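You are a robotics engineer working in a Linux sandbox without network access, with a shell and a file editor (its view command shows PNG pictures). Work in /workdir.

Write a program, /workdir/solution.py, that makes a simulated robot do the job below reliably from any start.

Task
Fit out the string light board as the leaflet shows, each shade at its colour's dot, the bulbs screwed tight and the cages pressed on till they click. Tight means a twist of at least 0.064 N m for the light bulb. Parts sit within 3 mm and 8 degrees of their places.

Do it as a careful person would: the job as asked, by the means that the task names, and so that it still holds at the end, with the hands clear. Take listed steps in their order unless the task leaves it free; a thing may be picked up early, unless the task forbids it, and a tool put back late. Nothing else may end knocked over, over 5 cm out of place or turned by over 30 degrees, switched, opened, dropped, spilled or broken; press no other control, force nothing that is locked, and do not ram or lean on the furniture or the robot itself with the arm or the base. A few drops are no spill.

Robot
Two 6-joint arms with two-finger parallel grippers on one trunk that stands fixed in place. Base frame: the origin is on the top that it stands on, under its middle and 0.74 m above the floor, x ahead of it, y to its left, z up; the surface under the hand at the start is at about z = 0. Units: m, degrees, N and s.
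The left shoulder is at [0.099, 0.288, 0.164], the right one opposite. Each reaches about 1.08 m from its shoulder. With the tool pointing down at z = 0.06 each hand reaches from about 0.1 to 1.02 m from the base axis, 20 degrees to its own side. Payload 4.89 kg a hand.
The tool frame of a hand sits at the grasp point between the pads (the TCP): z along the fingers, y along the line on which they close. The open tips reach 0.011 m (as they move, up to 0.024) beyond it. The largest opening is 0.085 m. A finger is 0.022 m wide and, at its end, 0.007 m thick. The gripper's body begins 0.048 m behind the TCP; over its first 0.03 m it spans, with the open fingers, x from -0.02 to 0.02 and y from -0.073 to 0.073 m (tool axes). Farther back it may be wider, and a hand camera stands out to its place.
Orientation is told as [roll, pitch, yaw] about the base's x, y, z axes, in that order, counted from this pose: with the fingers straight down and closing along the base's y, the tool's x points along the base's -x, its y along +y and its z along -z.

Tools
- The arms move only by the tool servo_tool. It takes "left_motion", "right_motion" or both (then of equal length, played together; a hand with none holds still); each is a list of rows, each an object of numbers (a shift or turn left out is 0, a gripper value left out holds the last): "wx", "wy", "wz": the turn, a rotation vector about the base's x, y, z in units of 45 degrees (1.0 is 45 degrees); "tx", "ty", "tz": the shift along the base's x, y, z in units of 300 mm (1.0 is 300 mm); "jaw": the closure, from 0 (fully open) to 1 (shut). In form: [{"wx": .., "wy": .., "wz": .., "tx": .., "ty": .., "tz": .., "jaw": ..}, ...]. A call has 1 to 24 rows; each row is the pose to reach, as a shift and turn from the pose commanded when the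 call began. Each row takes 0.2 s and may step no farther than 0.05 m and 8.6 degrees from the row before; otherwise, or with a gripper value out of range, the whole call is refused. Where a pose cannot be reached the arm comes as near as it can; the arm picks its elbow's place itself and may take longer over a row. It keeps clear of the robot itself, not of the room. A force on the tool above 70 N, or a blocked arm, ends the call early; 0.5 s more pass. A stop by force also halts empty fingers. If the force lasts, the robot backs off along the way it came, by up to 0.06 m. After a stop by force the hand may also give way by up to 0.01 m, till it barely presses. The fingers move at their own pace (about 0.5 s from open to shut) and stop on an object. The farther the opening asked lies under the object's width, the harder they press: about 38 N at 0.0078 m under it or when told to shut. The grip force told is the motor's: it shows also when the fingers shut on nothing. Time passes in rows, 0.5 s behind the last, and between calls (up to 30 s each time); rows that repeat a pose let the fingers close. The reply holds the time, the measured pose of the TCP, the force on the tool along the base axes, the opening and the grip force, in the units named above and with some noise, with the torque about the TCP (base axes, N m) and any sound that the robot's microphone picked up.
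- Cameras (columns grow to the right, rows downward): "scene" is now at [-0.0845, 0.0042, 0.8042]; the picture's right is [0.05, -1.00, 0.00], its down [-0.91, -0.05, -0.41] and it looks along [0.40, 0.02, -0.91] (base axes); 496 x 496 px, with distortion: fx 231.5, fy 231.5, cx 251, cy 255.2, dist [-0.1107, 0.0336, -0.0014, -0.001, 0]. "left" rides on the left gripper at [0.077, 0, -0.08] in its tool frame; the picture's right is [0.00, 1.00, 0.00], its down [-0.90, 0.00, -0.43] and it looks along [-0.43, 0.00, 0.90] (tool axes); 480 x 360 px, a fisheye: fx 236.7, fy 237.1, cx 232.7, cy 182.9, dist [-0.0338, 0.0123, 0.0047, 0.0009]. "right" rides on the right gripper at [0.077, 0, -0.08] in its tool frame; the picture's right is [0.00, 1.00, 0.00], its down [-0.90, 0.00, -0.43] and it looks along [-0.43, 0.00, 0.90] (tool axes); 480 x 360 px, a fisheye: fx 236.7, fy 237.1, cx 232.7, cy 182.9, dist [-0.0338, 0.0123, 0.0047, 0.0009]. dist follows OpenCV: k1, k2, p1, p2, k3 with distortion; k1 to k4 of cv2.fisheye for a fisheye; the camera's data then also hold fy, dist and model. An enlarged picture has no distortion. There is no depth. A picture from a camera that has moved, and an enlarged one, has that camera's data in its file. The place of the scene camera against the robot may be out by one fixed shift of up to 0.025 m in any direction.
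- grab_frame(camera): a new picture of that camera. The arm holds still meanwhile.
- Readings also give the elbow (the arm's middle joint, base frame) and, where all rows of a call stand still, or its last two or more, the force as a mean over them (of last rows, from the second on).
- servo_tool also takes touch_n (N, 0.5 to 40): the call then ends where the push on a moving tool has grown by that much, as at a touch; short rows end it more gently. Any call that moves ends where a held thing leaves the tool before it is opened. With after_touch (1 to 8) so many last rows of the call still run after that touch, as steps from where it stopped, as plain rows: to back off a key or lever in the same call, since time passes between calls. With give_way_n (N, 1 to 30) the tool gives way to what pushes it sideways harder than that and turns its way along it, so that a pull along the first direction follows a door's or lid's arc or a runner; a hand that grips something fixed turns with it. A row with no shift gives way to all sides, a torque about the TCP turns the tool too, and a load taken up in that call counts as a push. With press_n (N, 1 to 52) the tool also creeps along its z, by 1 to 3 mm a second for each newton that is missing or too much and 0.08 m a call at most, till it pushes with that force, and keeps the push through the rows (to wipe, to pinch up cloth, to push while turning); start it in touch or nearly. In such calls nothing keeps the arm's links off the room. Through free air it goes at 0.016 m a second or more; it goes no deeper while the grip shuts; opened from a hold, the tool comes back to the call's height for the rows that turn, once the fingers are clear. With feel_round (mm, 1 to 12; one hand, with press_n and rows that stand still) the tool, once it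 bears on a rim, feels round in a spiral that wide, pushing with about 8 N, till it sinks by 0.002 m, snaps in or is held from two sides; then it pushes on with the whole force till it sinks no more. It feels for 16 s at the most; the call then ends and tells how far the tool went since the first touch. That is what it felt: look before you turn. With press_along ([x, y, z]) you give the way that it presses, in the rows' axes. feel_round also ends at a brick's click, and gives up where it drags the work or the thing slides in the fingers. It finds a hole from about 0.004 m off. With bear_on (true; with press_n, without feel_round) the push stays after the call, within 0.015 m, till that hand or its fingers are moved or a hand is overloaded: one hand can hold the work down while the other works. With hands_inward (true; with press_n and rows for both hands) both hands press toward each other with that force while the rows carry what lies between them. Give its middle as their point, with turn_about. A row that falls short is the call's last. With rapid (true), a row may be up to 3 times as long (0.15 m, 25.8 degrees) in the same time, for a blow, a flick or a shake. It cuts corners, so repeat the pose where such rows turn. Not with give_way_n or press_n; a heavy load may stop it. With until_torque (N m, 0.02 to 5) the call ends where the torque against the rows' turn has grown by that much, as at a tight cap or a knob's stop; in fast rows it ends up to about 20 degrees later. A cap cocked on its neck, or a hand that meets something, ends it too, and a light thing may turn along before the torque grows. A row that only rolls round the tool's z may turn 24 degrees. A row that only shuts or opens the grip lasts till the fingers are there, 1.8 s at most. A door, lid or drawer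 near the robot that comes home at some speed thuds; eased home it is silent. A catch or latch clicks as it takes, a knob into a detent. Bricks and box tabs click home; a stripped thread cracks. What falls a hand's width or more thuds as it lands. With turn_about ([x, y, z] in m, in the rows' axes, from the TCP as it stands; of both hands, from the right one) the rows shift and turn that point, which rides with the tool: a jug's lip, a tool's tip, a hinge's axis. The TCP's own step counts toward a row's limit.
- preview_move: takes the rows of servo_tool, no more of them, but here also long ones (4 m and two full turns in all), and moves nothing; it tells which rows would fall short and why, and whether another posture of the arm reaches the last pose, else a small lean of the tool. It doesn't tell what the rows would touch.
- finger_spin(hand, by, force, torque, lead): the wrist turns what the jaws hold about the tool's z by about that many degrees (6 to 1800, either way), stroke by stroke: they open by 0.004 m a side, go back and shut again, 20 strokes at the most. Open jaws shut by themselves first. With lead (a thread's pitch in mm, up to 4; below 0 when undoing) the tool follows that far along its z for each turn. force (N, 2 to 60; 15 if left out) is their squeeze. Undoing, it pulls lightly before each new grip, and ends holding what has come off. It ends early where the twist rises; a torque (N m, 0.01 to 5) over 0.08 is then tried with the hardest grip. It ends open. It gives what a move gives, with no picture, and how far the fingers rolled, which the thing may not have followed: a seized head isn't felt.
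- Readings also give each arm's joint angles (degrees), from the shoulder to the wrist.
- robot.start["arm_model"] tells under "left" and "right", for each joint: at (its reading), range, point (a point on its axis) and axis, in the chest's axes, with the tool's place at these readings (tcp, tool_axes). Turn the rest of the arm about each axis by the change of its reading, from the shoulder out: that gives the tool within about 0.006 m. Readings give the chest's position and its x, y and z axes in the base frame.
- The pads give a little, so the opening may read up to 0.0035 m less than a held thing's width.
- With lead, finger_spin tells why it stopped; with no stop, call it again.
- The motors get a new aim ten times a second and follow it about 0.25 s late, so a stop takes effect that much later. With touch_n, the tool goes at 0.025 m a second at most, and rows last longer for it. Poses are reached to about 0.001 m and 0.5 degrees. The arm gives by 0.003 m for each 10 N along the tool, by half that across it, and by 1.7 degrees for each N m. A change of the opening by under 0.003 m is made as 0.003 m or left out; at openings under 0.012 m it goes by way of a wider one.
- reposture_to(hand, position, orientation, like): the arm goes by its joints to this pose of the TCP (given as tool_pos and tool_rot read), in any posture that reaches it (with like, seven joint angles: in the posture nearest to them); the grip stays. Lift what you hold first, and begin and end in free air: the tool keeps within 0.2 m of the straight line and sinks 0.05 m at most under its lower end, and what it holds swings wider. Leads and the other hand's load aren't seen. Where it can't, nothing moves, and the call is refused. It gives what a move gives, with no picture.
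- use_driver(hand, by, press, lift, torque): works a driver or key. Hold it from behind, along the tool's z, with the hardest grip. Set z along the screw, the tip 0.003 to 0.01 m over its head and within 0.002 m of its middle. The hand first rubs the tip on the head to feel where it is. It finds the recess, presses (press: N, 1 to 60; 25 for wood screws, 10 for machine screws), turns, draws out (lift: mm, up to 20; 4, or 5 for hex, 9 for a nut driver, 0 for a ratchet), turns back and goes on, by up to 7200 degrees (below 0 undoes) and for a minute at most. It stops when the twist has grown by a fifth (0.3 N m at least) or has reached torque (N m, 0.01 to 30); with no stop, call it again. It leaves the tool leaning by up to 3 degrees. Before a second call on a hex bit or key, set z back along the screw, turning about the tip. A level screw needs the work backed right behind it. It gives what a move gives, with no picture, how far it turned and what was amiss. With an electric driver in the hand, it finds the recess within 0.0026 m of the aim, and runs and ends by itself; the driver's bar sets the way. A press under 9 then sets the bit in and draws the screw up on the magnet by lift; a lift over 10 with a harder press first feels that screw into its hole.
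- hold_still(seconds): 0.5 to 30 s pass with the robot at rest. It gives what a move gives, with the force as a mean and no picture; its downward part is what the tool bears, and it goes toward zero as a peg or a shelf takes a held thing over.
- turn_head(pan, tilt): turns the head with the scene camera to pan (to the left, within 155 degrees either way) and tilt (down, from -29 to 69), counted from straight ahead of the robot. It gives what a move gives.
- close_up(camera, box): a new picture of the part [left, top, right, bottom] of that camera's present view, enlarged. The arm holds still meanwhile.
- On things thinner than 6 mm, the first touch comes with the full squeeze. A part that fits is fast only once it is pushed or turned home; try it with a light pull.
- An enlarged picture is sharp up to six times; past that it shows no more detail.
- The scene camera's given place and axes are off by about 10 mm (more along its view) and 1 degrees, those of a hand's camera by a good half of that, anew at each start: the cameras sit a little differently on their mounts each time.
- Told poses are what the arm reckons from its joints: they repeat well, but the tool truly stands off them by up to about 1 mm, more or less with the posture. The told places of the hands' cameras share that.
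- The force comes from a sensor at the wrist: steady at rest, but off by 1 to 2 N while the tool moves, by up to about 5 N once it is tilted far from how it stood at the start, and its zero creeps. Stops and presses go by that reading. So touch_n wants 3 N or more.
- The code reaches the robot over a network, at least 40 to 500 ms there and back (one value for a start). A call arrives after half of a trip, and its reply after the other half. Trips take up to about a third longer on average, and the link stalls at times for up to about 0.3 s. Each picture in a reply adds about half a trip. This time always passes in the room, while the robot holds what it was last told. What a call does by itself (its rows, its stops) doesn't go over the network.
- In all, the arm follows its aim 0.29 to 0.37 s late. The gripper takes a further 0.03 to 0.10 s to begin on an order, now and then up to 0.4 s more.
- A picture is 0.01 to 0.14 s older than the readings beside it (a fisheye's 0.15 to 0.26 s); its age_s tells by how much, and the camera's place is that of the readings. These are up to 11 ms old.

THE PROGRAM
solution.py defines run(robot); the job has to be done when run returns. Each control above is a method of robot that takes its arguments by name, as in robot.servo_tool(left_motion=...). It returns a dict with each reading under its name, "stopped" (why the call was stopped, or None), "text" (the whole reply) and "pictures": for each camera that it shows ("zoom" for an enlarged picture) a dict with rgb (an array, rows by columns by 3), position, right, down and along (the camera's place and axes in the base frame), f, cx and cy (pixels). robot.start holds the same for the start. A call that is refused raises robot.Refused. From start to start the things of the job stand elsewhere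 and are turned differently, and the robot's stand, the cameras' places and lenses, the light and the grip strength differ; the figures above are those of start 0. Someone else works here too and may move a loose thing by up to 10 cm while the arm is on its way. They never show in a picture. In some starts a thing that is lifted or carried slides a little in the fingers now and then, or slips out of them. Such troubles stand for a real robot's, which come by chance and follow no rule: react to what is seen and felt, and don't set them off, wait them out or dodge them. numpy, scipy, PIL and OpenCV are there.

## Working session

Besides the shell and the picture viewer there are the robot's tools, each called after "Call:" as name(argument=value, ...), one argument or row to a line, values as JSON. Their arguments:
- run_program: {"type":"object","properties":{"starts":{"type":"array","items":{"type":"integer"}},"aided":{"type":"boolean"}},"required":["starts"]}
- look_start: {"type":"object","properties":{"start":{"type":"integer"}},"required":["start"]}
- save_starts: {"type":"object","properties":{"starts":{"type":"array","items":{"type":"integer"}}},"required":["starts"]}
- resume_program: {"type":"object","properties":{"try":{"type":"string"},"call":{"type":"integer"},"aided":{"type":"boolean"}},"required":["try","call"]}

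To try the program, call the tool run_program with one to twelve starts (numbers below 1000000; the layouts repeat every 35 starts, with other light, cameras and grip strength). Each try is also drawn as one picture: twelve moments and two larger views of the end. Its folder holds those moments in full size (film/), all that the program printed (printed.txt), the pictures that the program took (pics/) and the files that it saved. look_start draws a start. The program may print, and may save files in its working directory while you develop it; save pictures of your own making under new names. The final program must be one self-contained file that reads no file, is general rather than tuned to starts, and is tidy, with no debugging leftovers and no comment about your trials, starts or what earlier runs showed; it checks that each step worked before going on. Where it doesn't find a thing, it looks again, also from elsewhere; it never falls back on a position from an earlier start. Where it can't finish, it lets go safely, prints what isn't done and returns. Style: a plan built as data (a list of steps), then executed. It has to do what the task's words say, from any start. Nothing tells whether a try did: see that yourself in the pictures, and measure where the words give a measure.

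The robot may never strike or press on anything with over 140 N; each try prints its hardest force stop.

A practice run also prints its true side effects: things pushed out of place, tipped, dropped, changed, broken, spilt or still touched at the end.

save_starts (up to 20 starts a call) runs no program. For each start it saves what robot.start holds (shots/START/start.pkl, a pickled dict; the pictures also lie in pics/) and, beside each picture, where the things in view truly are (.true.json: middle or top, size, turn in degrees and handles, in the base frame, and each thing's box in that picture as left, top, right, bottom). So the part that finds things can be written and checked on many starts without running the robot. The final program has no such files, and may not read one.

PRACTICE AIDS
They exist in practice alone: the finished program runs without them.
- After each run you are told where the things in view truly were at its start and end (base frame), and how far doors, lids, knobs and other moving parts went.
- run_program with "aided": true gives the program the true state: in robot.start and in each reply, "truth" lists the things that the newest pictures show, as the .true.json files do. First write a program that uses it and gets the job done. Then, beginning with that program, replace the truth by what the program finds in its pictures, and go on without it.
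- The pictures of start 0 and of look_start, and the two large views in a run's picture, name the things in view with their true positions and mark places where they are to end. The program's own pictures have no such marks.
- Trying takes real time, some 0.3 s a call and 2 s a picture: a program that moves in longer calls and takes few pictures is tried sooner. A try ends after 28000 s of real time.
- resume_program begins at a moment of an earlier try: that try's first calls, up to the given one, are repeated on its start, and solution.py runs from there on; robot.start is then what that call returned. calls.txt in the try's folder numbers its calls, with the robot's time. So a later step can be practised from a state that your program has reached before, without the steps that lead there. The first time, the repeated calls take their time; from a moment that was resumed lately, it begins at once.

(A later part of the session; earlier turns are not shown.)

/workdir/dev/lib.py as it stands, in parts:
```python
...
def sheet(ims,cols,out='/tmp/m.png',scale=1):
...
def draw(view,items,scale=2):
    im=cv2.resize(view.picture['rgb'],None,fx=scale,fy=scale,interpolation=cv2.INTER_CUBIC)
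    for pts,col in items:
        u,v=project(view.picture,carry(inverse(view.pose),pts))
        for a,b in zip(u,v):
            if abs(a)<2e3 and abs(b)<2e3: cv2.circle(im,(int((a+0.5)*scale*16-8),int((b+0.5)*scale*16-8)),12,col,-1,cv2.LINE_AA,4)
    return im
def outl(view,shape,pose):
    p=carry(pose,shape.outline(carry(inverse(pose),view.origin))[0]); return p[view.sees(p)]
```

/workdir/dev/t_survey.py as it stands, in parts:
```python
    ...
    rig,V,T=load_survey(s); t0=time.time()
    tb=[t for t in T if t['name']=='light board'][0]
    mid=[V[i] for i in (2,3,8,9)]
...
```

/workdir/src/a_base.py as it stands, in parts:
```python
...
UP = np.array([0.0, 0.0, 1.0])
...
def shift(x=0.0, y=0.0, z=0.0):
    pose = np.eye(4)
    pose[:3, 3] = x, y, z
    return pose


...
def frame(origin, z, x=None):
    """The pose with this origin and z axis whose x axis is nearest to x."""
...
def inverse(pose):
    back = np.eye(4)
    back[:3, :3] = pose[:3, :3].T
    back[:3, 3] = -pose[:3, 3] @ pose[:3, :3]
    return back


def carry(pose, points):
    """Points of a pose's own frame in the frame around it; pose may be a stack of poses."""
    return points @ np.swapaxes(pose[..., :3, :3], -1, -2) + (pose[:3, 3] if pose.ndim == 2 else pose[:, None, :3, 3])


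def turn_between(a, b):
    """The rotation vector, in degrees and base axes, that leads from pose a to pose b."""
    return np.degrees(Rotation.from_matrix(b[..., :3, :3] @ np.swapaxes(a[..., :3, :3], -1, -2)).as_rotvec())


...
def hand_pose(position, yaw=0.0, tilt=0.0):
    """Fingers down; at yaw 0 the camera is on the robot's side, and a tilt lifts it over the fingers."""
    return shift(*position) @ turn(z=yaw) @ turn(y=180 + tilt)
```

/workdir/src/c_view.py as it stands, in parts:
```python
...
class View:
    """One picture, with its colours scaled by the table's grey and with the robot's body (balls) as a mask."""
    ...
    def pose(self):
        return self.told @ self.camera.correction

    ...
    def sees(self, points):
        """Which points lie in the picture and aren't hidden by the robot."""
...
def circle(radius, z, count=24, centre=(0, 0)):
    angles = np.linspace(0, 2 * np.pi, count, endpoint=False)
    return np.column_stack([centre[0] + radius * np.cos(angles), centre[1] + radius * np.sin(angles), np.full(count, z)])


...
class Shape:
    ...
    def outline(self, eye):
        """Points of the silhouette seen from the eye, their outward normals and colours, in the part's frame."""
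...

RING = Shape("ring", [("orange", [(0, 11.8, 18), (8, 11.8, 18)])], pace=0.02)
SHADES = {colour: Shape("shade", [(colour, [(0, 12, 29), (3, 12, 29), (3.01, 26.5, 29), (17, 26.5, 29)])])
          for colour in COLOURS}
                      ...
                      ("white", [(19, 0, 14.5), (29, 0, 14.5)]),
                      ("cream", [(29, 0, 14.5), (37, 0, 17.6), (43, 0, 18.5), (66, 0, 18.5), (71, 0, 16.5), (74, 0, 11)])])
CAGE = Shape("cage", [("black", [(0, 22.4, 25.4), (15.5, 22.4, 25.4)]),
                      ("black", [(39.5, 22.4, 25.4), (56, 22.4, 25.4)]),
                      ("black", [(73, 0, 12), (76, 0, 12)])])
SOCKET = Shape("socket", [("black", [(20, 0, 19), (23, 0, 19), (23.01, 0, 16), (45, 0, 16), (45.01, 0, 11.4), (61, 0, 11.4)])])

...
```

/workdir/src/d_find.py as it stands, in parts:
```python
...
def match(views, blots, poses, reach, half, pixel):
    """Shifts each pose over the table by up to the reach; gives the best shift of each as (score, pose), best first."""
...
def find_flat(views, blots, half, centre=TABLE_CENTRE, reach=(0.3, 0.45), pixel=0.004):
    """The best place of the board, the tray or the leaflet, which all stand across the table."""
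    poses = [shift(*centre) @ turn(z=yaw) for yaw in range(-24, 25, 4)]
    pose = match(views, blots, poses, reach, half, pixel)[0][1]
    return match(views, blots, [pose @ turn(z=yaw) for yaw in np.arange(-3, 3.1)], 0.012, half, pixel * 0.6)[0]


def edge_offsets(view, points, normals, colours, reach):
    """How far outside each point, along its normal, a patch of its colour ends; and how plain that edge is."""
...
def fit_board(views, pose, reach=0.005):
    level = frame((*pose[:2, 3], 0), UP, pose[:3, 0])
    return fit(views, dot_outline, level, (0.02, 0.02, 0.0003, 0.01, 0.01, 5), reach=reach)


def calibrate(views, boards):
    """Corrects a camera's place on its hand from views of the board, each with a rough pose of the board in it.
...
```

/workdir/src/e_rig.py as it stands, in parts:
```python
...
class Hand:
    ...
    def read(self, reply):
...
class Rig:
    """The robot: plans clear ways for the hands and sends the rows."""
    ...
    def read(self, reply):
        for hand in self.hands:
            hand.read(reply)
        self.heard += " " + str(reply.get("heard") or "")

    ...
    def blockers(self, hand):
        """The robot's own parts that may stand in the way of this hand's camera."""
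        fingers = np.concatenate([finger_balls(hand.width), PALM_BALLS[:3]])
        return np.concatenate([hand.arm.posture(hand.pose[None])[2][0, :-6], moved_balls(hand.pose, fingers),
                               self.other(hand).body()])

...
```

```bash
cd /workdir && cat >> dev/lib.py <<'E'
def load_log(run,s):
    class R: start=pickle.load(open(f'/workdir/shots/{s}/start.pkl','rb'))
    rig=Rig(R); out=[]
    for i,(t,r) in enumerate(pickle.load(open(f'/workdir/runs/{run}_start{s}/log.pkl','rb'))):
        if 'left_tool_pos' in r:
            rig.read(r)
            for h in rig.hands: h.aim=h.pose
        for k,c in (r.get('pictures') or {}).items():
            if k=='scene': continue
            h=min(rig.hands,key=lambda h:np.linalg.norm((h.pose@h.camera.mount)[:3,3]-c['position']))
            v=View(c,h.camera,h.pose,rig.blockers(h)); v.hand=h; v.index=i; v.truth=r.get('truth'); v.kind=k; v.width=h.width; out.append(v)
    return rig,out
E
cat > dev/t_cal.py <<'E'
exec(open('dev/lib.py').read())
import time
for s in (0,2,14,6):
    rig,V=load_log('006',s)
    for h in rig.hands:
        W=[v for v in V if v.hand is h and v.kind!='zoom'][-12:]
        sc,B=find_flat([W[8],W[11]],BOARD_BLOTS,(0.16,0.27))
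        ref=None
        for sub in (range(12),(0,1,2,3,4,8,9,10),(0,2,3,4,9,10),(0,1,3,8,9),(0,1,2,3,4)):
            h.camera.correction=np.eye(4); t0=time.time()
            vs=[W[i] for i in sub]
            rough=[match([v],BOARD_BLOTS[1:],[B],0.016,(0.06,0.18),0.0015)[0][1] for v in vs]
            P,ag=calibrate(vs,rough); P,ag=calibrate(vs,[P]*len(vs))
            C=h.camera.correction
            # socket seen from the placing pose, against the full calibration
            tool=hand_pose(P[:3,3]+(0,0,0.1))
            if ref is None: ref=C.copy(); PR=P
            camT=tool@h.camera.mount@ref; camE=tool@h.camera.mount@C
            d=carry(PR,np.array([(DOT_X,y,DOT_Z) for y in SOCKET_Y[1:4]])); loc=carry(inverse(camT),d); w=carry(camE,loc); o=camE[:3,3]
            hit=o+(w-o)*((DOT_Z-o[2])/(w[:,2]-o[2]))[:,None]
            print(s,h.name,len(vs),'agree %.2f'%ag,(C[:3,3]*1e3).round(2),turn_between(np.eye(4),C).round(2),P[:2,3],'err',((hit-d).mean(0)[:2]*1e3).round(2),'%.1fs'%(time.time()-t0))
E
python3 dev/t_cal.py
```

```text
0 left 12 agree 0.81 [-0.61  2.89  8.75] [ 0.19  0.25 -0.34] [0.3391 0.0718] err [0. 0.] 0.7s
0 left 8 agree 0.83 [-0.66  2.86  8.76] [ 0.19  0.25 -0.3 ] [0.3391 0.0718] err [-0.02 -0.01] 0.5s
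0 left 6 agree 0.84 [-0.66  2.86  8.87] [ 0.19  0.25 -0.3 ] [0.3391 0.0718] err [-0.01 -0.01] 0.4s
0 left 5 agree 0.82 [-0.64  2.88  8.66] [ 0.2   0.28 -0.35] [0.3391 0.0719] err [-0.05  0.06] 0.3s
0 left 5 agree 0.85 [1.1  2.93 8.63] [ 0.19 -0.3   0.57] [0.339  0.0705] err [0.04 0.63] 0.3s
0 right 12 agree 0.73 [-3.41 -0.73  2.47] [ 0.18  0.31 -0.72] [0.3383 0.0702] err [-0.  0.] 0.7s
0 right 8 agree 0.76 [-3.28 -0.75  2.62] [ 0.19  0.29 -0.75] [0.3383 0.0702] err [-0.02  0.04] 0.5s
0 right 6 agree 0.79 [-3.17 -1.34  2.54] [ 0.02  0.25 -0.69] [0.3383 0.0702] err [-0.13  0.04] 0.4s
0 right 5 agree 0.74 [-3.62 -0.55  2.54] [ 0.28  0.35 -0.71] [0.3382 0.0703] err [-0.09 -0.08] 0.3s
0 right 5 agree 0.77 [-18.89   1.72   3.56] [  0.24   5.44 -11.88] [0.3382 0.0855] err [ 3.82 -5.59] 0.3s
2 left 12 agree 0.80 [-2.   2.1 -2.9] [ 0.58 -0.08 -0.65] [ 0.3706 -0.0568] err [-0.  0.] 0.7s
2 left 8 agree 0.81 [-2.3   1.98 -2.95] [ 0.55 -0.   -0.67] [ 0.3706 -0.0567] err [-0.04 -0.06] 0.5s
2 left 6 agree 0.83 [-2.26  2.01 -2.85] [ 0.55 -0.01 -0.69] [ 0.3706 -0.0567] err [-0.01 -0.05] 0.4s
2 left 5 agree 0.79 [-2.38  1.88 -2.93] [ 0.53  0.04 -0.66] [ 0.3706 -0.0566] err [-0.08 -0.01] 0.3s
2 left 5 agree 0.82 [ 0.3   1.92 -2.91] [ 0.54 -0.81  0.94] [ 0.3704 -0.0589] err [0.05 0.9 ] 0.3s
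2 right 12 agree 0.80 [ 1.61 -1.43 13.29] [-0.2  -0.15  0.21] [ 0.372  -0.0574] err [-0.  0.] 0.7s
2 right 8 agree 0.74 [ 0.94 -0.98 12.7 ] [-0.13  0.06  0.1 ] [ 0.372  -0.0572] err [ 0.15 -0.12] 0.5s
2 right 6 agree 0.82 [ 0.61 -0.11 11.87] [0.08 0.11 0.41] [ 0.372  -0.0573] err [ 0.32 -0.05] 0.4s
2 right 5 agree 0.75 [ 0.33 -2.   12.62] [-0.37  0.19  0.04] [ 0.372  -0.0571] err [-0.21 -0.34] 0.3s
2 right 5 agree 0.79 [ 0.64  1.18 11.27] [0.41 0.14 0.17] [ 0.3721 -0.0571] err [ 0.61 -0.09] 0.3s
14 left 12 agree 0.79 [-1.69  1.5  -3.57] [-0.21 -0.12  0.44] [ 0.321  -0.1059] err [0. 0.] 0.7s
14 left 8 agree 0.80 [-1.85  1.46 -3.53] [-0.22 -0.09  0.45] [ 0.321  -0.1059] err [-0.03 -0.02] 0.5s
14 left 6 agree 0.82 [-1.84  1.4  -3.46] [-0.23 -0.09  0.46] [ 0.3209 -0.1059] err [-0.04 -0.04] 0.4s
14 left 5 agree 0.78 [-2.15  1.78 -3.58] [-0.16 -0.01  0.41] [ 0.321  -0.1058] err [ 0.11 -0.1 ] 0.3s
14 left 5 agree 0.81 [-2.2   1.31 -3.53] [-0.25  0.06  0.03] [ 0.321  -0.1054] err [-0.08 -0.19] 0.3s
14 right 12 agree 0.79 [  5.     1.78 -10.35] [-0.57 -0.29  0.22] [ 0.3202 -0.105 ] err [ 0. -0.] 0.6s
14 right 8 agree 0.77 [  5.06   1.27 -10.07] [-0.68 -0.31  0.21] [ 0.3203 -0.1051] err [-0.14  0.  ] 0.5s
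14 right 6 agree 0.80 [ 5.33  0.32 -9.98] [-0.91 -0.43  0.43] [ 0.3203 -0.1053] err [-0.38  0.02] 0.4s
14 right 5 agree 0.75 [  4.63   1.25 -10.23] [-0.7  -0.19  0.2 ] [ 0.3204 -0.1049] err [-0.1  -0.05] 0.3s
14 right 5 agree 0.79 [  3.29   1.89 -10.13] [-0.54  0.17 -0.33] [ 0.3203 -0.1042] err [ 0.11 -0.51] 0.4s
6 left 12 agree 0.80 [-0.38 -1.88  0.35] [-0.08 -0.13  0.4 ] [0.3713 0.044 ] err [ 0. -0.] 0.7s
6 left 8 agree 0.81 [-0.48 -1.81  0.39] [-0.06 -0.11  0.43] [0.3713 0.044 ] err [ 0.03 -0.01] 0.5s
6 left 6 agree 0.83 [-0.5  -1.84  0.47] [-0.07 -0.11  0.42] [0.3713 0.044 ] err [ 0.02 -0.02] 0.3s
6 left 5 agree 0.80 [-0.5  -1.88  0.3 ] [-0.08 -0.12  0.45] [0.3714 0.044 ] err [-0.01 -0.02] 0.3s
6 left 5 agree 0.82 [-0.97 -1.72  0.36] [-0.04  0.04  0.06] [0.3714 0.0445] err [ 0.06 -0.22] 0.3s
6 right 12 agree 0.79 [ 2.88 -1.48 -0.84] [-0.33  0.13 -0.45] [0.3708 0.0454] err [-0. -0.] 0.7s
6 right 8 agree 0.81 [ 2.61 -1.57 -0.86] [-0.36  0.19 -0.42] [0.3709 0.0454] err [-0.03 -0.03] 0.5s
6 right 6 agree 0.83 [ 2.71 -1.51 -0.84] [-0.35  0.16 -0.39] [0.3709 0.0454] err [ 0.01 -0.04] 0.4s
6 right 5 agree 0.80 [ 2.54 -1.61 -0.89] [-0.37  0.2  -0.42] [0.3708 0.0453] err [-0.04 -0.07] 0.3s
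6 right 5 agree 0.82 [ 4.69 -1.23 -0.91] [-0.3  -0.46  0.91] [0.3707 0.0436] err [0.06 0.75] 0.3s
```

```bash
cd /workdir && cat >> dev/lib.py <<'E'
def calibrated(rig,s):
    _,V=load_log('006',s); boards={}
    for h in rig.hands:
        W=[v for v in V if v.hand.name==h.name and v.kind!='zoom'][-12:]
        sc,B=find_flat([W[8],W[11]],BOARD_BLOTS,(0.16,0.27))
        P,ag=calibrate(W,[match([v],BOARD_BLOTS[1:],[B],0.016,(0.06,0.18),0.0015)[0][1] for v in W]); P,ag=calibrate(W,[P]*len(W))
        h.camera.correction=W[0].camera.correction; boards[h.name]=P
    return boards
def tpose(t):
    return frame(t['centre'],UP)
E
cat > dev/t_fit.py <<'E'
exec(open('dev/lib.py').read())
import time
ims=[]
for run in ('005','008','009'):
    rig,V=load_log(run,0); B=calibrated(rig,0)
    for v in V:
        if v.kind!='zoom': continue
        items=[]; line=''
        for t in v.truth or []:
            n=t['name']; sh={'ring':RING,'bulb':BULB,'cage':CAGE}.get(n.split()[-1]) or (SHADES[n.split()[0]] if n.endswith('shade') else None)
            if sh is None or t['tilt']>5: continue
            P=frame(t['centre'],UP)
            if not v.sees(P[None,:3,3]+circle(0.015,0,4)).sum()>=2: continue
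            F,sup=fit([v],sh.outline,P,(0.01,0.01,0.0003,0.1,0.1,0.1),reach=0.003)
            items.append((outl(v,sh,F),(255,0,255)))
            line+=' %s %s %.2f'%(sh.kind,((F-P)[:3,3]*1e3).round(1),sup)
        F,sup=fit_board([v],B[v.hand.name],0.003)
        line+=' board %s %.2f'%(((F-B[v.hand.name])[:2,3]*1e3).round(1),sup)
        items.append((outl(v,SOCKET,F@shift(z=0.0405)),(0,255,255)))
        print(run,v.index,v.hand.name[0],line)
        ims.append(draw(v,items,1))
pickle.dump(ims,open('/tmp/ims.pkl','wb'))
sheet(ims[:12],4)
E
python3 dev/t_fit.py
```

```text
005 3 r  board [0.3 0.2] 0.93
005 4 r  ring [-0.9  0.  -0. ] 0.91 bulb [-0.6 -1.2  0. ] 0.65 bulb [-0.3 -0.   0. ] 0.75 bulb [-0.  -0.4  0. ] 0.96 board [0.1 0.1] 0.99
005 7 r  board [0.2 0.4] 0.77
005 11 r  board [0.6 0.4] 0.73
005 12 r  bulb [-1.4 -0.   0. ] 0.63 bulb [0.6 0.1 0. ] 0.64 board [0. 0.] 0.00
005 15 r  bulb [-2.  -0.3  0. ] 0.43 board [1.1 0.8] 0.93
005 18 r  shade [-0.5  0.3 -0. ] 0.99 board [0. 0.] 0.00
005 21 r  ring [-0.4  0.2  0. ] 1.00 board [0. 0.] 0.00
005 28 r  board [0. 0.] 0.00
005 31 r  board [0. 0.] 0.00
008 9 r  ring [-0.9 -0.3  0. ] 0.98 bulb [-0.2 -0.2  0. ] 0.61 board [0.  0.4] 0.67
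008 12 r  ring [-0.2 -0.1  0. ] 0.61 bulb [ 0.1 -0.2 -0. ] 0.41 board [0.1 0.4] 0.93
008 16 r  ring [-0.5 -0.4 -0. ] 0.82 board [-0.   0.1] 0.93
008 23 r  bulb [ 0.1  0.  -0. ] 0.54 board [0.2 0.2] 0.63
008 26 r  bulb [-0.4 -0.3 -0. ] 0.48 board [0.1 0.2] 0.93
008 30 r  board [0.3 0.4] 0.93
008 37 r  ring [-0.4 -0.9 -0. ] 0.67 bulb [-2.3 -0.4 -0. ] 0.67 board [-0.   0.3] 0.63
008 40 r  ring [ 0.1  0.8 -0. ] 0.72 board [0.3 0.5] 0.93
008 44 r  board [0.1 0.6] 0.93
008 54 r  ring [0. 0. 0.] 0.00 shade [-0.4 -0.1 -0.1] 0.88 board [0.2 0.6] 0.93
008 65 r  ring [ 0. -0.  0.] 0.00 ring [-2.4  0.1  0. ] 0.83 shade [-1.1 -0.6 -0. ] 0.64 bulb [-1.4 -0.1 -0.1] 0.74 board [-2.2 -0.2] 0.29
008 68 r  shade [-1.5 -2.3 -0. ] 0.80 ring [ 0.  0. -0.] 0.00 shade [-0.8 -0.6 -0. ] 0.62 bulb [-0.6 -0.3  0.1] 0.93 board [-0.4 -0.9] 0.26
008 73 r  shade [-1.6 -2.1 -0. ] 0.89 ring [-0.  0. -0.] 0.00 shade [-1.1 -1.1 -0. ] 0.61 bulb [-0.8  0.3  0.1] 0.90 board [-0.7 -1.2] 0.29
008 78 r  shade [-1.8 -2.1 -0. ] 0.93 ring [0. 0. 0.] 0.00 shade [-0.9 -1.  -0. ] 0.60 bulb [-0.6 -0.5  0. ] 0.92 board [ 0.1 -2.7] 0.29
008 101 r  ring [0. 0. 0.] 0.00 shade [-0.7 -0.9 -0. ] 0.68 bulb [-0.8 -0.7  0. ] 0.72 board [ 0.7 -2.1] 1.00
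008 108 r  cage [-0.  -0.3 -0.1] 0.63 board [0. 0.] 0.00
008 111 r  cage [ 0.  -0.3 -0.1] 0.64 board [0. 0.] 0.00
008 115 r  ring [-0. -0.  0.] 0.00 shade [-0.6 -0.6 -0. ] 0.63 bulb [-0.5 -0.4  0. ] 0.83 bulb [-0.9 -0.6  0. ] 1.00 board [ 1.  -1.8] 0.92
008 118 r  ring [0. 0. 0.] 0.00 shade [-0.5 -0.5 -0. ] 0.64 bulb [-0.6 -0.5  0. ] 1.00 board [ 1.1 -1.6] 0.92
008 121 r  ring [0. 0. 0.] 0.00 shade [-0.3 -0.4 -0. ] 0.63 bulb [-0.4 -0.3  0. ] 1.00 board [ 1.3 -1.5] 0.92
008 137 r  ring [ 0. -0. -0.] 0.00 shade [-0.2 -0.3 -0. ] 0.64 bulb [-0.5 -0.3  0. ] 1.00 board [ 1.3 -1.4] 0.89
009 6 l  shade [-0.8  1.5 -0. ] 0.88 shade [-0.8  0.7  0. ] 0.89 cage [-0.   1.1 -0.1] 0.65 board [ 1.4 -1.8] 0.90
009 10 l  cage [0.1 0.5 0. ] 0.60 board [0. 0.] 0.00
009 14 l  ring [0. 0. 0.] 0.00 shade [ 0.6  1.  -0. ] 0.53 bulb [1.1 2.3 0. ] 0.80 cage [1.  1.  0.1] 0.72 bulb [0.9 1.8 0. ] 0.85 bulb [0.4 1.1 0. ] 0.31 board [ 1.5 -1.7] 0.90
009 17 l  ring [-1.2 -3.3 -0. ] 0.04 shade [ 0.4  0.9 -0. ] 0.41 bulb [0.2 1.4 0. ] 0.37 cage [0.9 1.5 0.1] 0.58 bulb [0.9 1.6 0. ] 0.11 board [ 1.1 -1.9] 0.95
009 20 l  ring [ 0. -0.  0.] 0.00 shade [ 0.1  1.1 -0. ] 0.52 cage [1.4 1.3 0.1] 0.46 bulb [0.3 0.8 0. ] 0.26 board [ 1.2 -1.8] 0.98
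009 38 l  ring [0. 0. 0.] 0.00 shade [0.9 2.  0. ] 0.57 cage [1.  1.9 0.1] 0.43 bulb [0.2 0.9 0. ] 0.30 board [ 1.1 -1.7] 1.00
009 42 l  ring [-0. -0.  0.] 0.00 shade [ 1.1  2.  -0. ] 0.41 bulb [1.4 2.8 0. ] 0.57 cage [1.2 2.  0. ] 0.57 bulb [-1.5 -0.1 -0. ] 0.18 board [ 1.5 -1.6] 0.91
```

View /tmp/m.png

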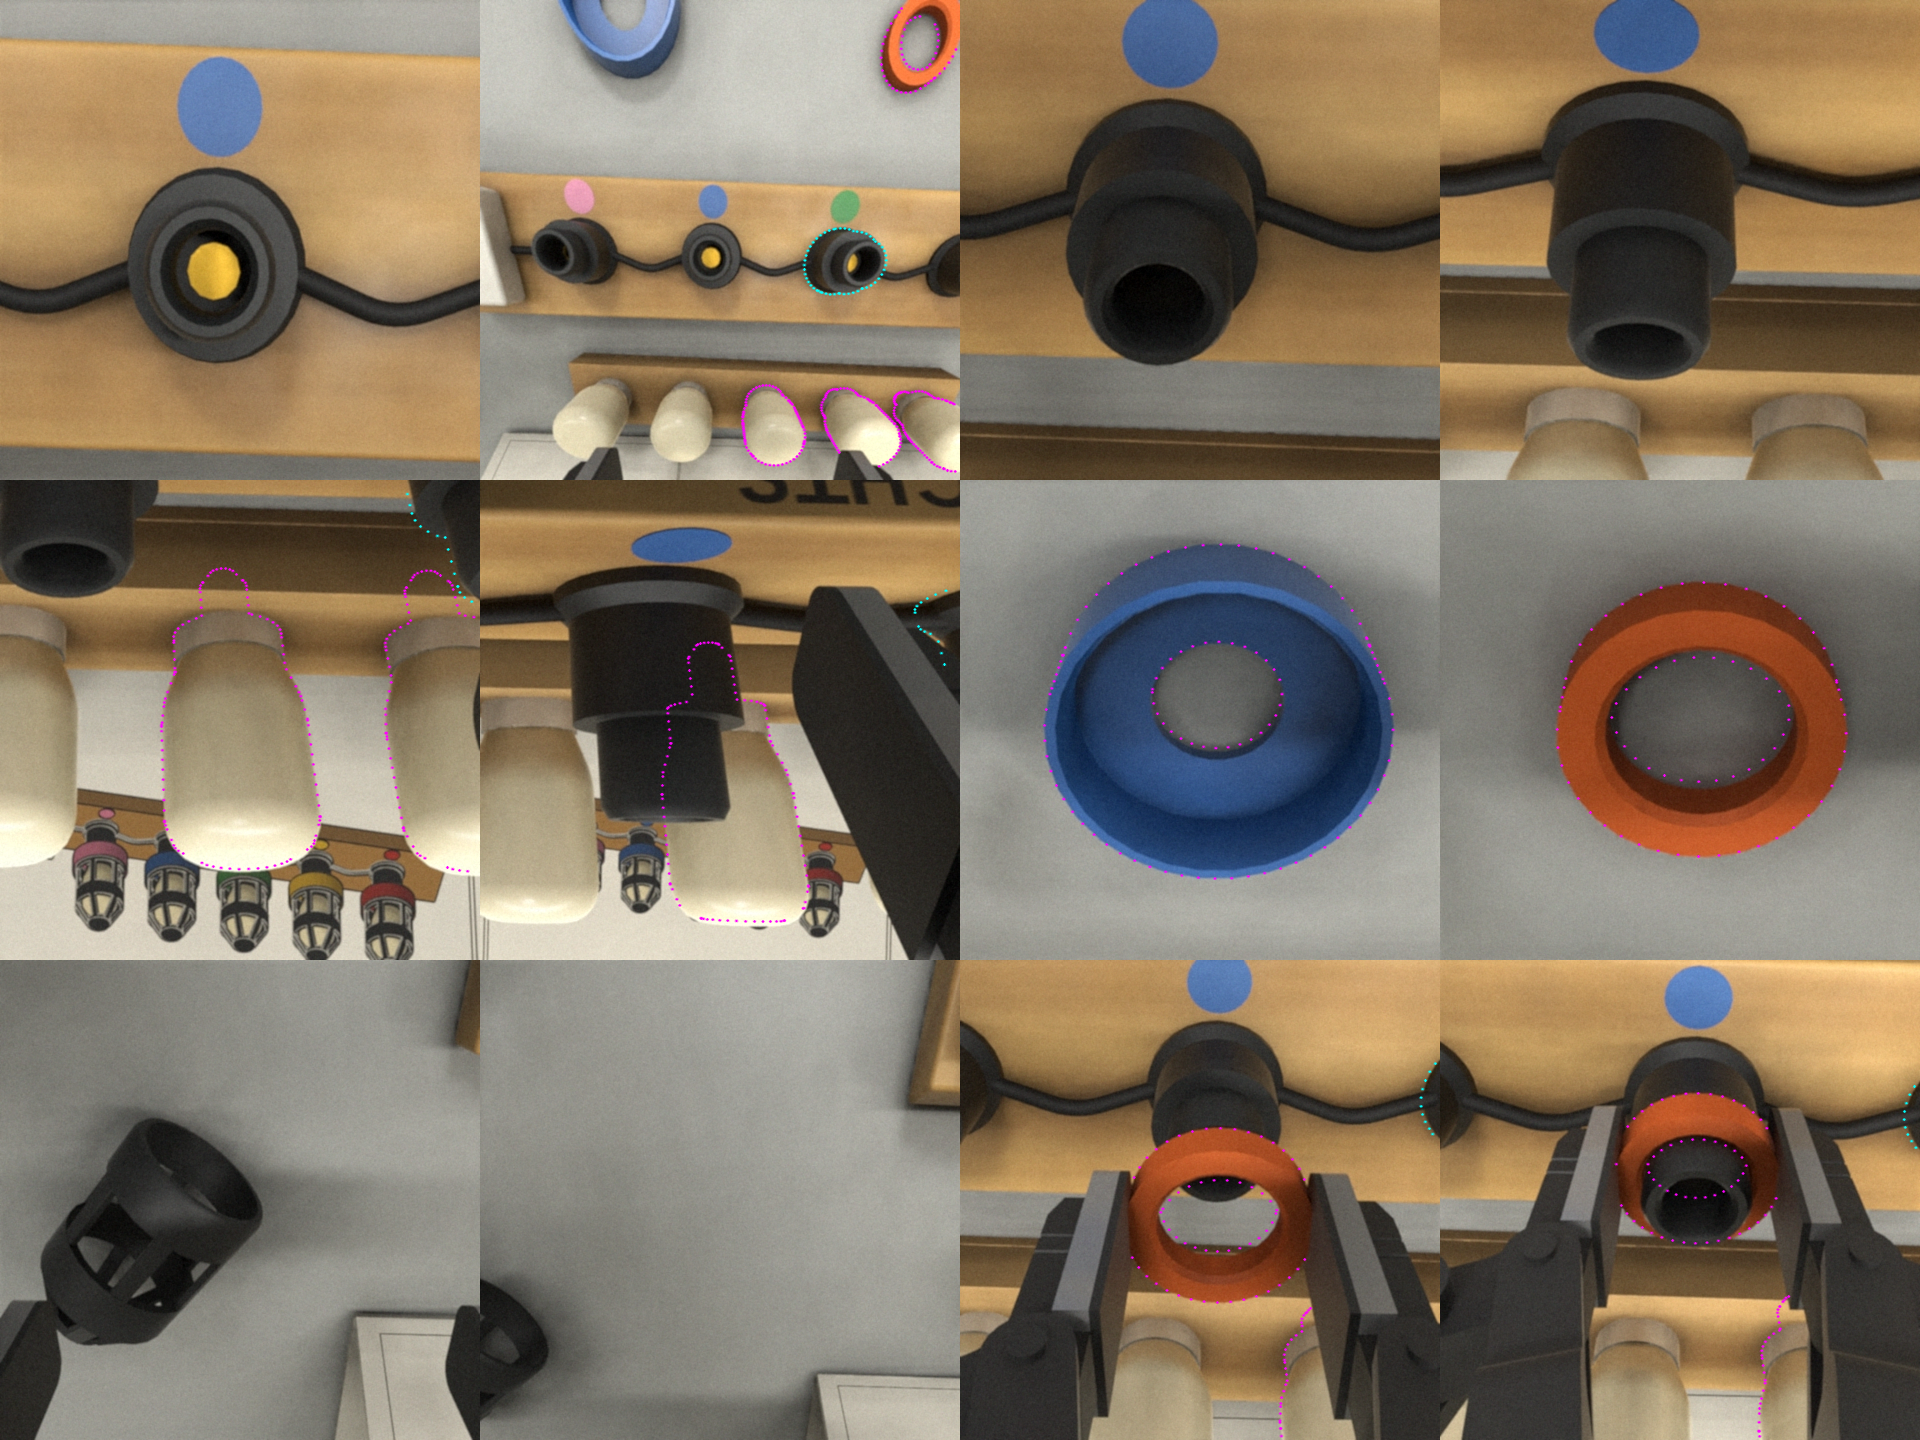

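```bash
cd /workdir && python3 - <<'E'
exec(open('dev/lib.py').read())
ims=pickle.load(open('/tmp/ims.pkl','rb'))
sheet([ims[i] for i in (15,19,20,24,25,26,27,30,31,33,34,37)],4,scale=0.85)
E
```

```text
(no output)
```

View /tmp/m.png

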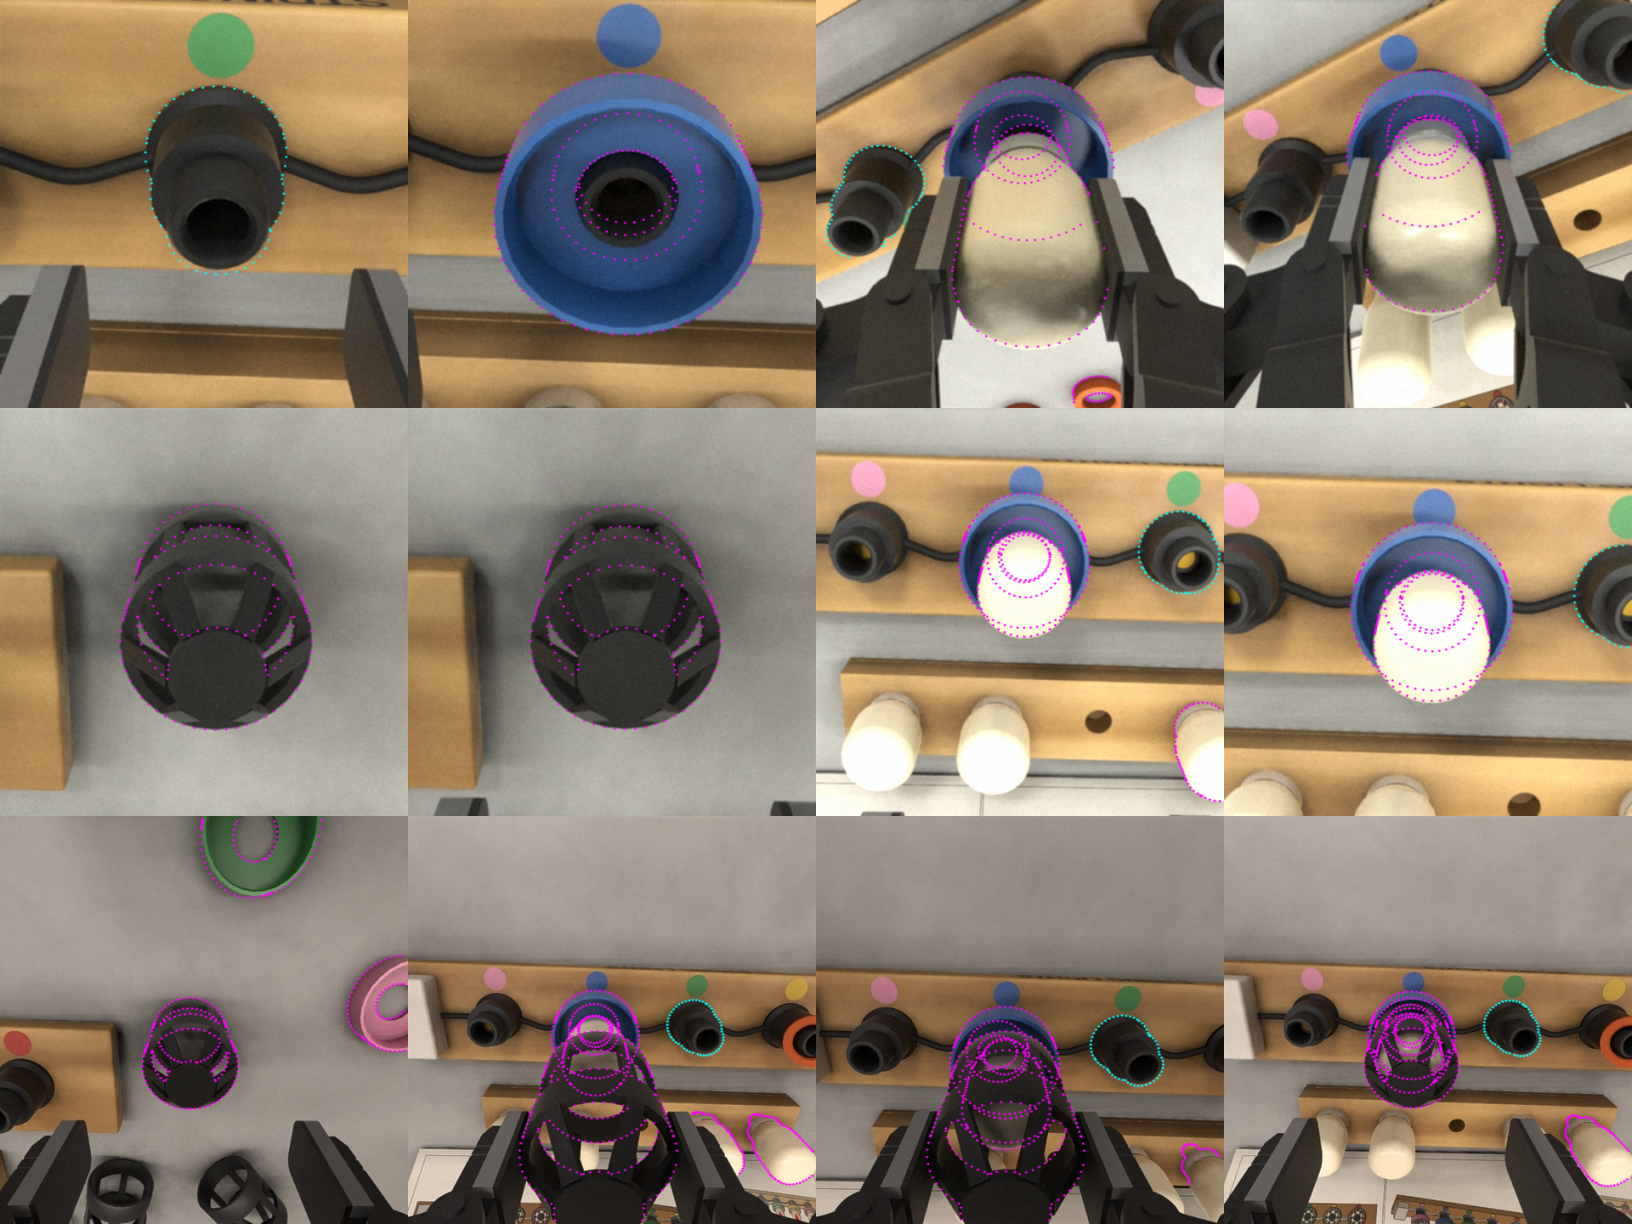

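```bash
cd /workdir && cat > dev/t_prof.py <<'E'
exec(open('dev/lib.py').read())
from collections import defaultdict
data=[]
for run in ('005','008','009'):
    rig,V=load_log(run,0); B=calibrated(rig,0)
    for v in V:
        if v.kind!='zoom': continue
        for t in v.truth or []:
            n=t['name']
            if t['tilt']>5 or n=='light board': continue
            P=frame(t['centre'],UP)
            if v.sees(P[None,:3,3]+circle(0.015,0,4)).sum()>=2: data.append((run,v,n,P))
        data.append((run,v,'socket',fit_board([v],B[v.hand.name],0.003)))
def report(sh,items):
    acc=defaultdict(list); sups=[]
    for v,P in items:
        F,sup=fit([v],sh.outline,P,(0.01,0.01,0.0003,0.1,0.1,0.1),reach=0.003); sups.append(round(sup,2))
        p,n,c=sh.outline(carry(inverse(F),v.origin)); W=carry(F,p); s=v.sees(W)
        o,w=edge_offsets(v,W[s],(n@F[:3,:3].T)[s],c[s],0.0012)
        for q,a,b in zip(p[s],o,w):
            if b>0.8: acc[(int(round((q[2]+sh.half_length)*1000/3)*3),int(round(np.hypot(*q[:2])*1000/4)*4))].append(a*1000)
    print(sh.kind,sups); print('  ',' '.join('z%dr%d:%.2f(%d)'%(*k,np.median(a),len(a)) for k,a in sorted(acc.items()) if len(a)>5))
sel=lambda f:[(v,P) for run,v,n,P in data if f(run,v,n,P)]
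report(RING,sel(lambda r,v,n,P:n.endswith('ring') and (r,v.index) in (('005',21),('008',9),('008',23),('005',4))))
report(SHADES['blue'],sel(lambda r,v,n,P:n.startswith('blue') and (r,v.index) in (('005',18),('008',54))))
report(BULB,sel(lambda r,v,n,P:n.endswith('bulb') and (r,v.index) in (('005',12),('005',4),('008',115),('008',118),('008',121),('008',68),('008',65))))
report(CAGE,sel(lambda r,v,n,P:n.endswith('cage')))
# socket against dots
for run,v,n,(B,sup) in [d for d in data if d[2]=='socket']:
    if run=='005' and sup>0.7:
        P=B@shift(0,-0.078,0.0405); F,s=fit([v],SOCKET.outline,P,(0.01,0.01,0.0003,0.1,0.1,0.1),reach=0.002); print(v.index,((F-P)[:3,3]*1e3).round(2),round(s,2))
E
python3 dev/t_prof.py
```

```text
ring [np.float64(0.91), np.float64(1.0), np.float64(0.98)]
   z0r12:-0.70(41) z0r16:0.01(55) z9r12:-0.77(37) z9r16:0.03(43)
shade [np.float64(0.99), np.float64(0.88)]
   z0r12:-0.55(25) z0r28:-0.00(48) z3r12:0.25(28) z3r28:-0.08(14) z15r28:0.01(8) z18r28:-0.08(76)
bulb [np.float64(0.65), np.float64(0.75), np.float64(0.96), np.float64(0.63), np.float64(0.64), np.float64(0.74), np.float64(0.93), np.float64(0.83), np.float64(1.0), np.float64(1.0), np.float64(1.0)]
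   z3r8:0.22(18) z18r16:-0.01(95) z21r16:0.02(11) z24r16:0.10(8) z36r16:0.09(57) z39r16:0.18(20) z42r20:0.12(101) z45r20:0.02(18) z48r20:0.04(36) z51r20:0.02(19) z54r20:0.02(18) z57r20:0.03(18) z60r20:0.04(37) z63r20:0.02(17) z66r20:0.09(122) z69r16:0.47(12) z72r16:0.28(95)
cage [np.float64(0.63), np.float64(0.64), np.float64(0.65), np.float64(0.6), np.float64(0.72), np.float64(0.58), np.float64(0.46), np.float64(0.43), np.float64(0.57)]
   z0r24:-0.03(201) z3r24:-0.13(18) z6r24:-0.07(18) z9r24:0.02(18) z12r24:0.05(36) z15r24:0.14(155) z39r24:0.02(167) z42r24:-0.29(27) z45r24:-0.12(10) z48r24:-0.04(12) z51r24:-0.01(12) z54r24:-0.00(17) z57r24:-0.04(213) z72r12:0.48(19) z75r12:0.59(20)
3 [-0.42  0.02 -0.02] 0.95
4 [-0.43  0.04 -0.01] 0.91
7 [-0.2   0.05  0.01] 0.72
11 [-0.04  0.06 -0.01] 0.89
15 [0.81 0.22 0.08] 0.9
```

```bash
cd /workdir && python3 - <<'E'
import re
p='src/c_view.py'; s=open(p).read()
s=s.replace('''[("orange", [(0, 11.8, 18), (8, 11.8, 18)])]''','''[("orange", [(0, 13.2, 18), (1.4, 11.8, 18), (6.6, 11.8, 18), (8, 13.2, 18)])]''')
s=s.replace('''[(0, 12, 29), (3, 12, 29), (3.01, 26.5, 29), (17, 26.5, 29)]''','''[(0, 13, 29), (1.2, 11.8, 29), (3, 11.8, 29), (3.01, 26.5, 29), (17, 26.5, 29)]''')
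s=s.replace("(37, 0, 17.6), (43, 0, 18.5), (66, 0, 18.5), (71, 0, 16.5), (74, 0, 11)","(37, 0, 17.7), (43, 0, 18.55), (66.5, 0, 18.55), (71, 0, 16.9), (74, 0, 12)")
s=s.replace("[(73, 0, 12), (76, 0, 12)]","[(73, 0, 12.6), (76, 0, 12.6)]")
s=s.replace("(45.01, 0, 11.4), (61, 0, 11.4)","(45.01, 0, 11.4), (59.5, 0, 11.4), (61, 0, 10)")
open(p,'w').write(s)
E
python3 dev/t_prof.py 2>&1 | cut -c1-400 | grep -v float64; python3 - <<'E'
exec(open('/workdir/dev/lib.py').read())
ims=[]
for s in range(12):
    D=pickle.load(open(f'/workdir/runs/010_start{s}/data.pkl','rb'))
    ims+=[D['views'][0][3]['rgb'][::-1,::-1]]
sheet(ims,4,scale=0.9)
E
```

```text
   z0r12:-0.18(41) z0r16:-0.01(55) z0r20:-0.01(6) z6r12:-0.16(38) z6r16:0.07(9) z9r16:0.06(43)
   z0r12:-0.21(29) z0r28:-0.01(53) z3r12:0.08(28) z3r28:-0.08(14) z15r28:0.01(8) z18r28:-0.07(76)
   z3r8:0.21(20) z18r16:0.02(93) z21r16:0.07(11) z24r16:0.08(9) z36r16:0.04(60) z39r16:0.16(20) z42r20:0.08(96) z45r20:0.00(18) z48r20:0.00(36) z51r20:-0.03(19) z54r20:-0.00(18) z57r20:0.00(18) z60r20:0.00(37) z63r20:-0.01(17) z66r20:-0.02(106) z69r16:0.17(15) z69r20:0.22(15) z72r16:0.01(106) z75r12:0.62(8)
   z0r24:-0.02(200) z3r24:-0.12(18) z6r24:-0.07(18) z9r24:0.02(18) z12r24:0.06(36) z15r24:0.15(154) z39r24:0.02(165) z42r24:-0.28(28) z45r24:-0.11(10) z48r24:-0.03(12) z51r24:-0.01(12) z54r24:-0.00(17) z57r24:-0.04(213) z72r12:0.03(21) z75r12:-0.02(24)
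3 [-0.42  0.02 -0.02] 0.95
4 [-0.43  0.04 -0.01] 0.91
7 [-0.22  0.04 -0.02] 0.94
11 [-0.04  0.06  0.06] 0.95
15 [0.65 0.23 0.13] 0.91
```

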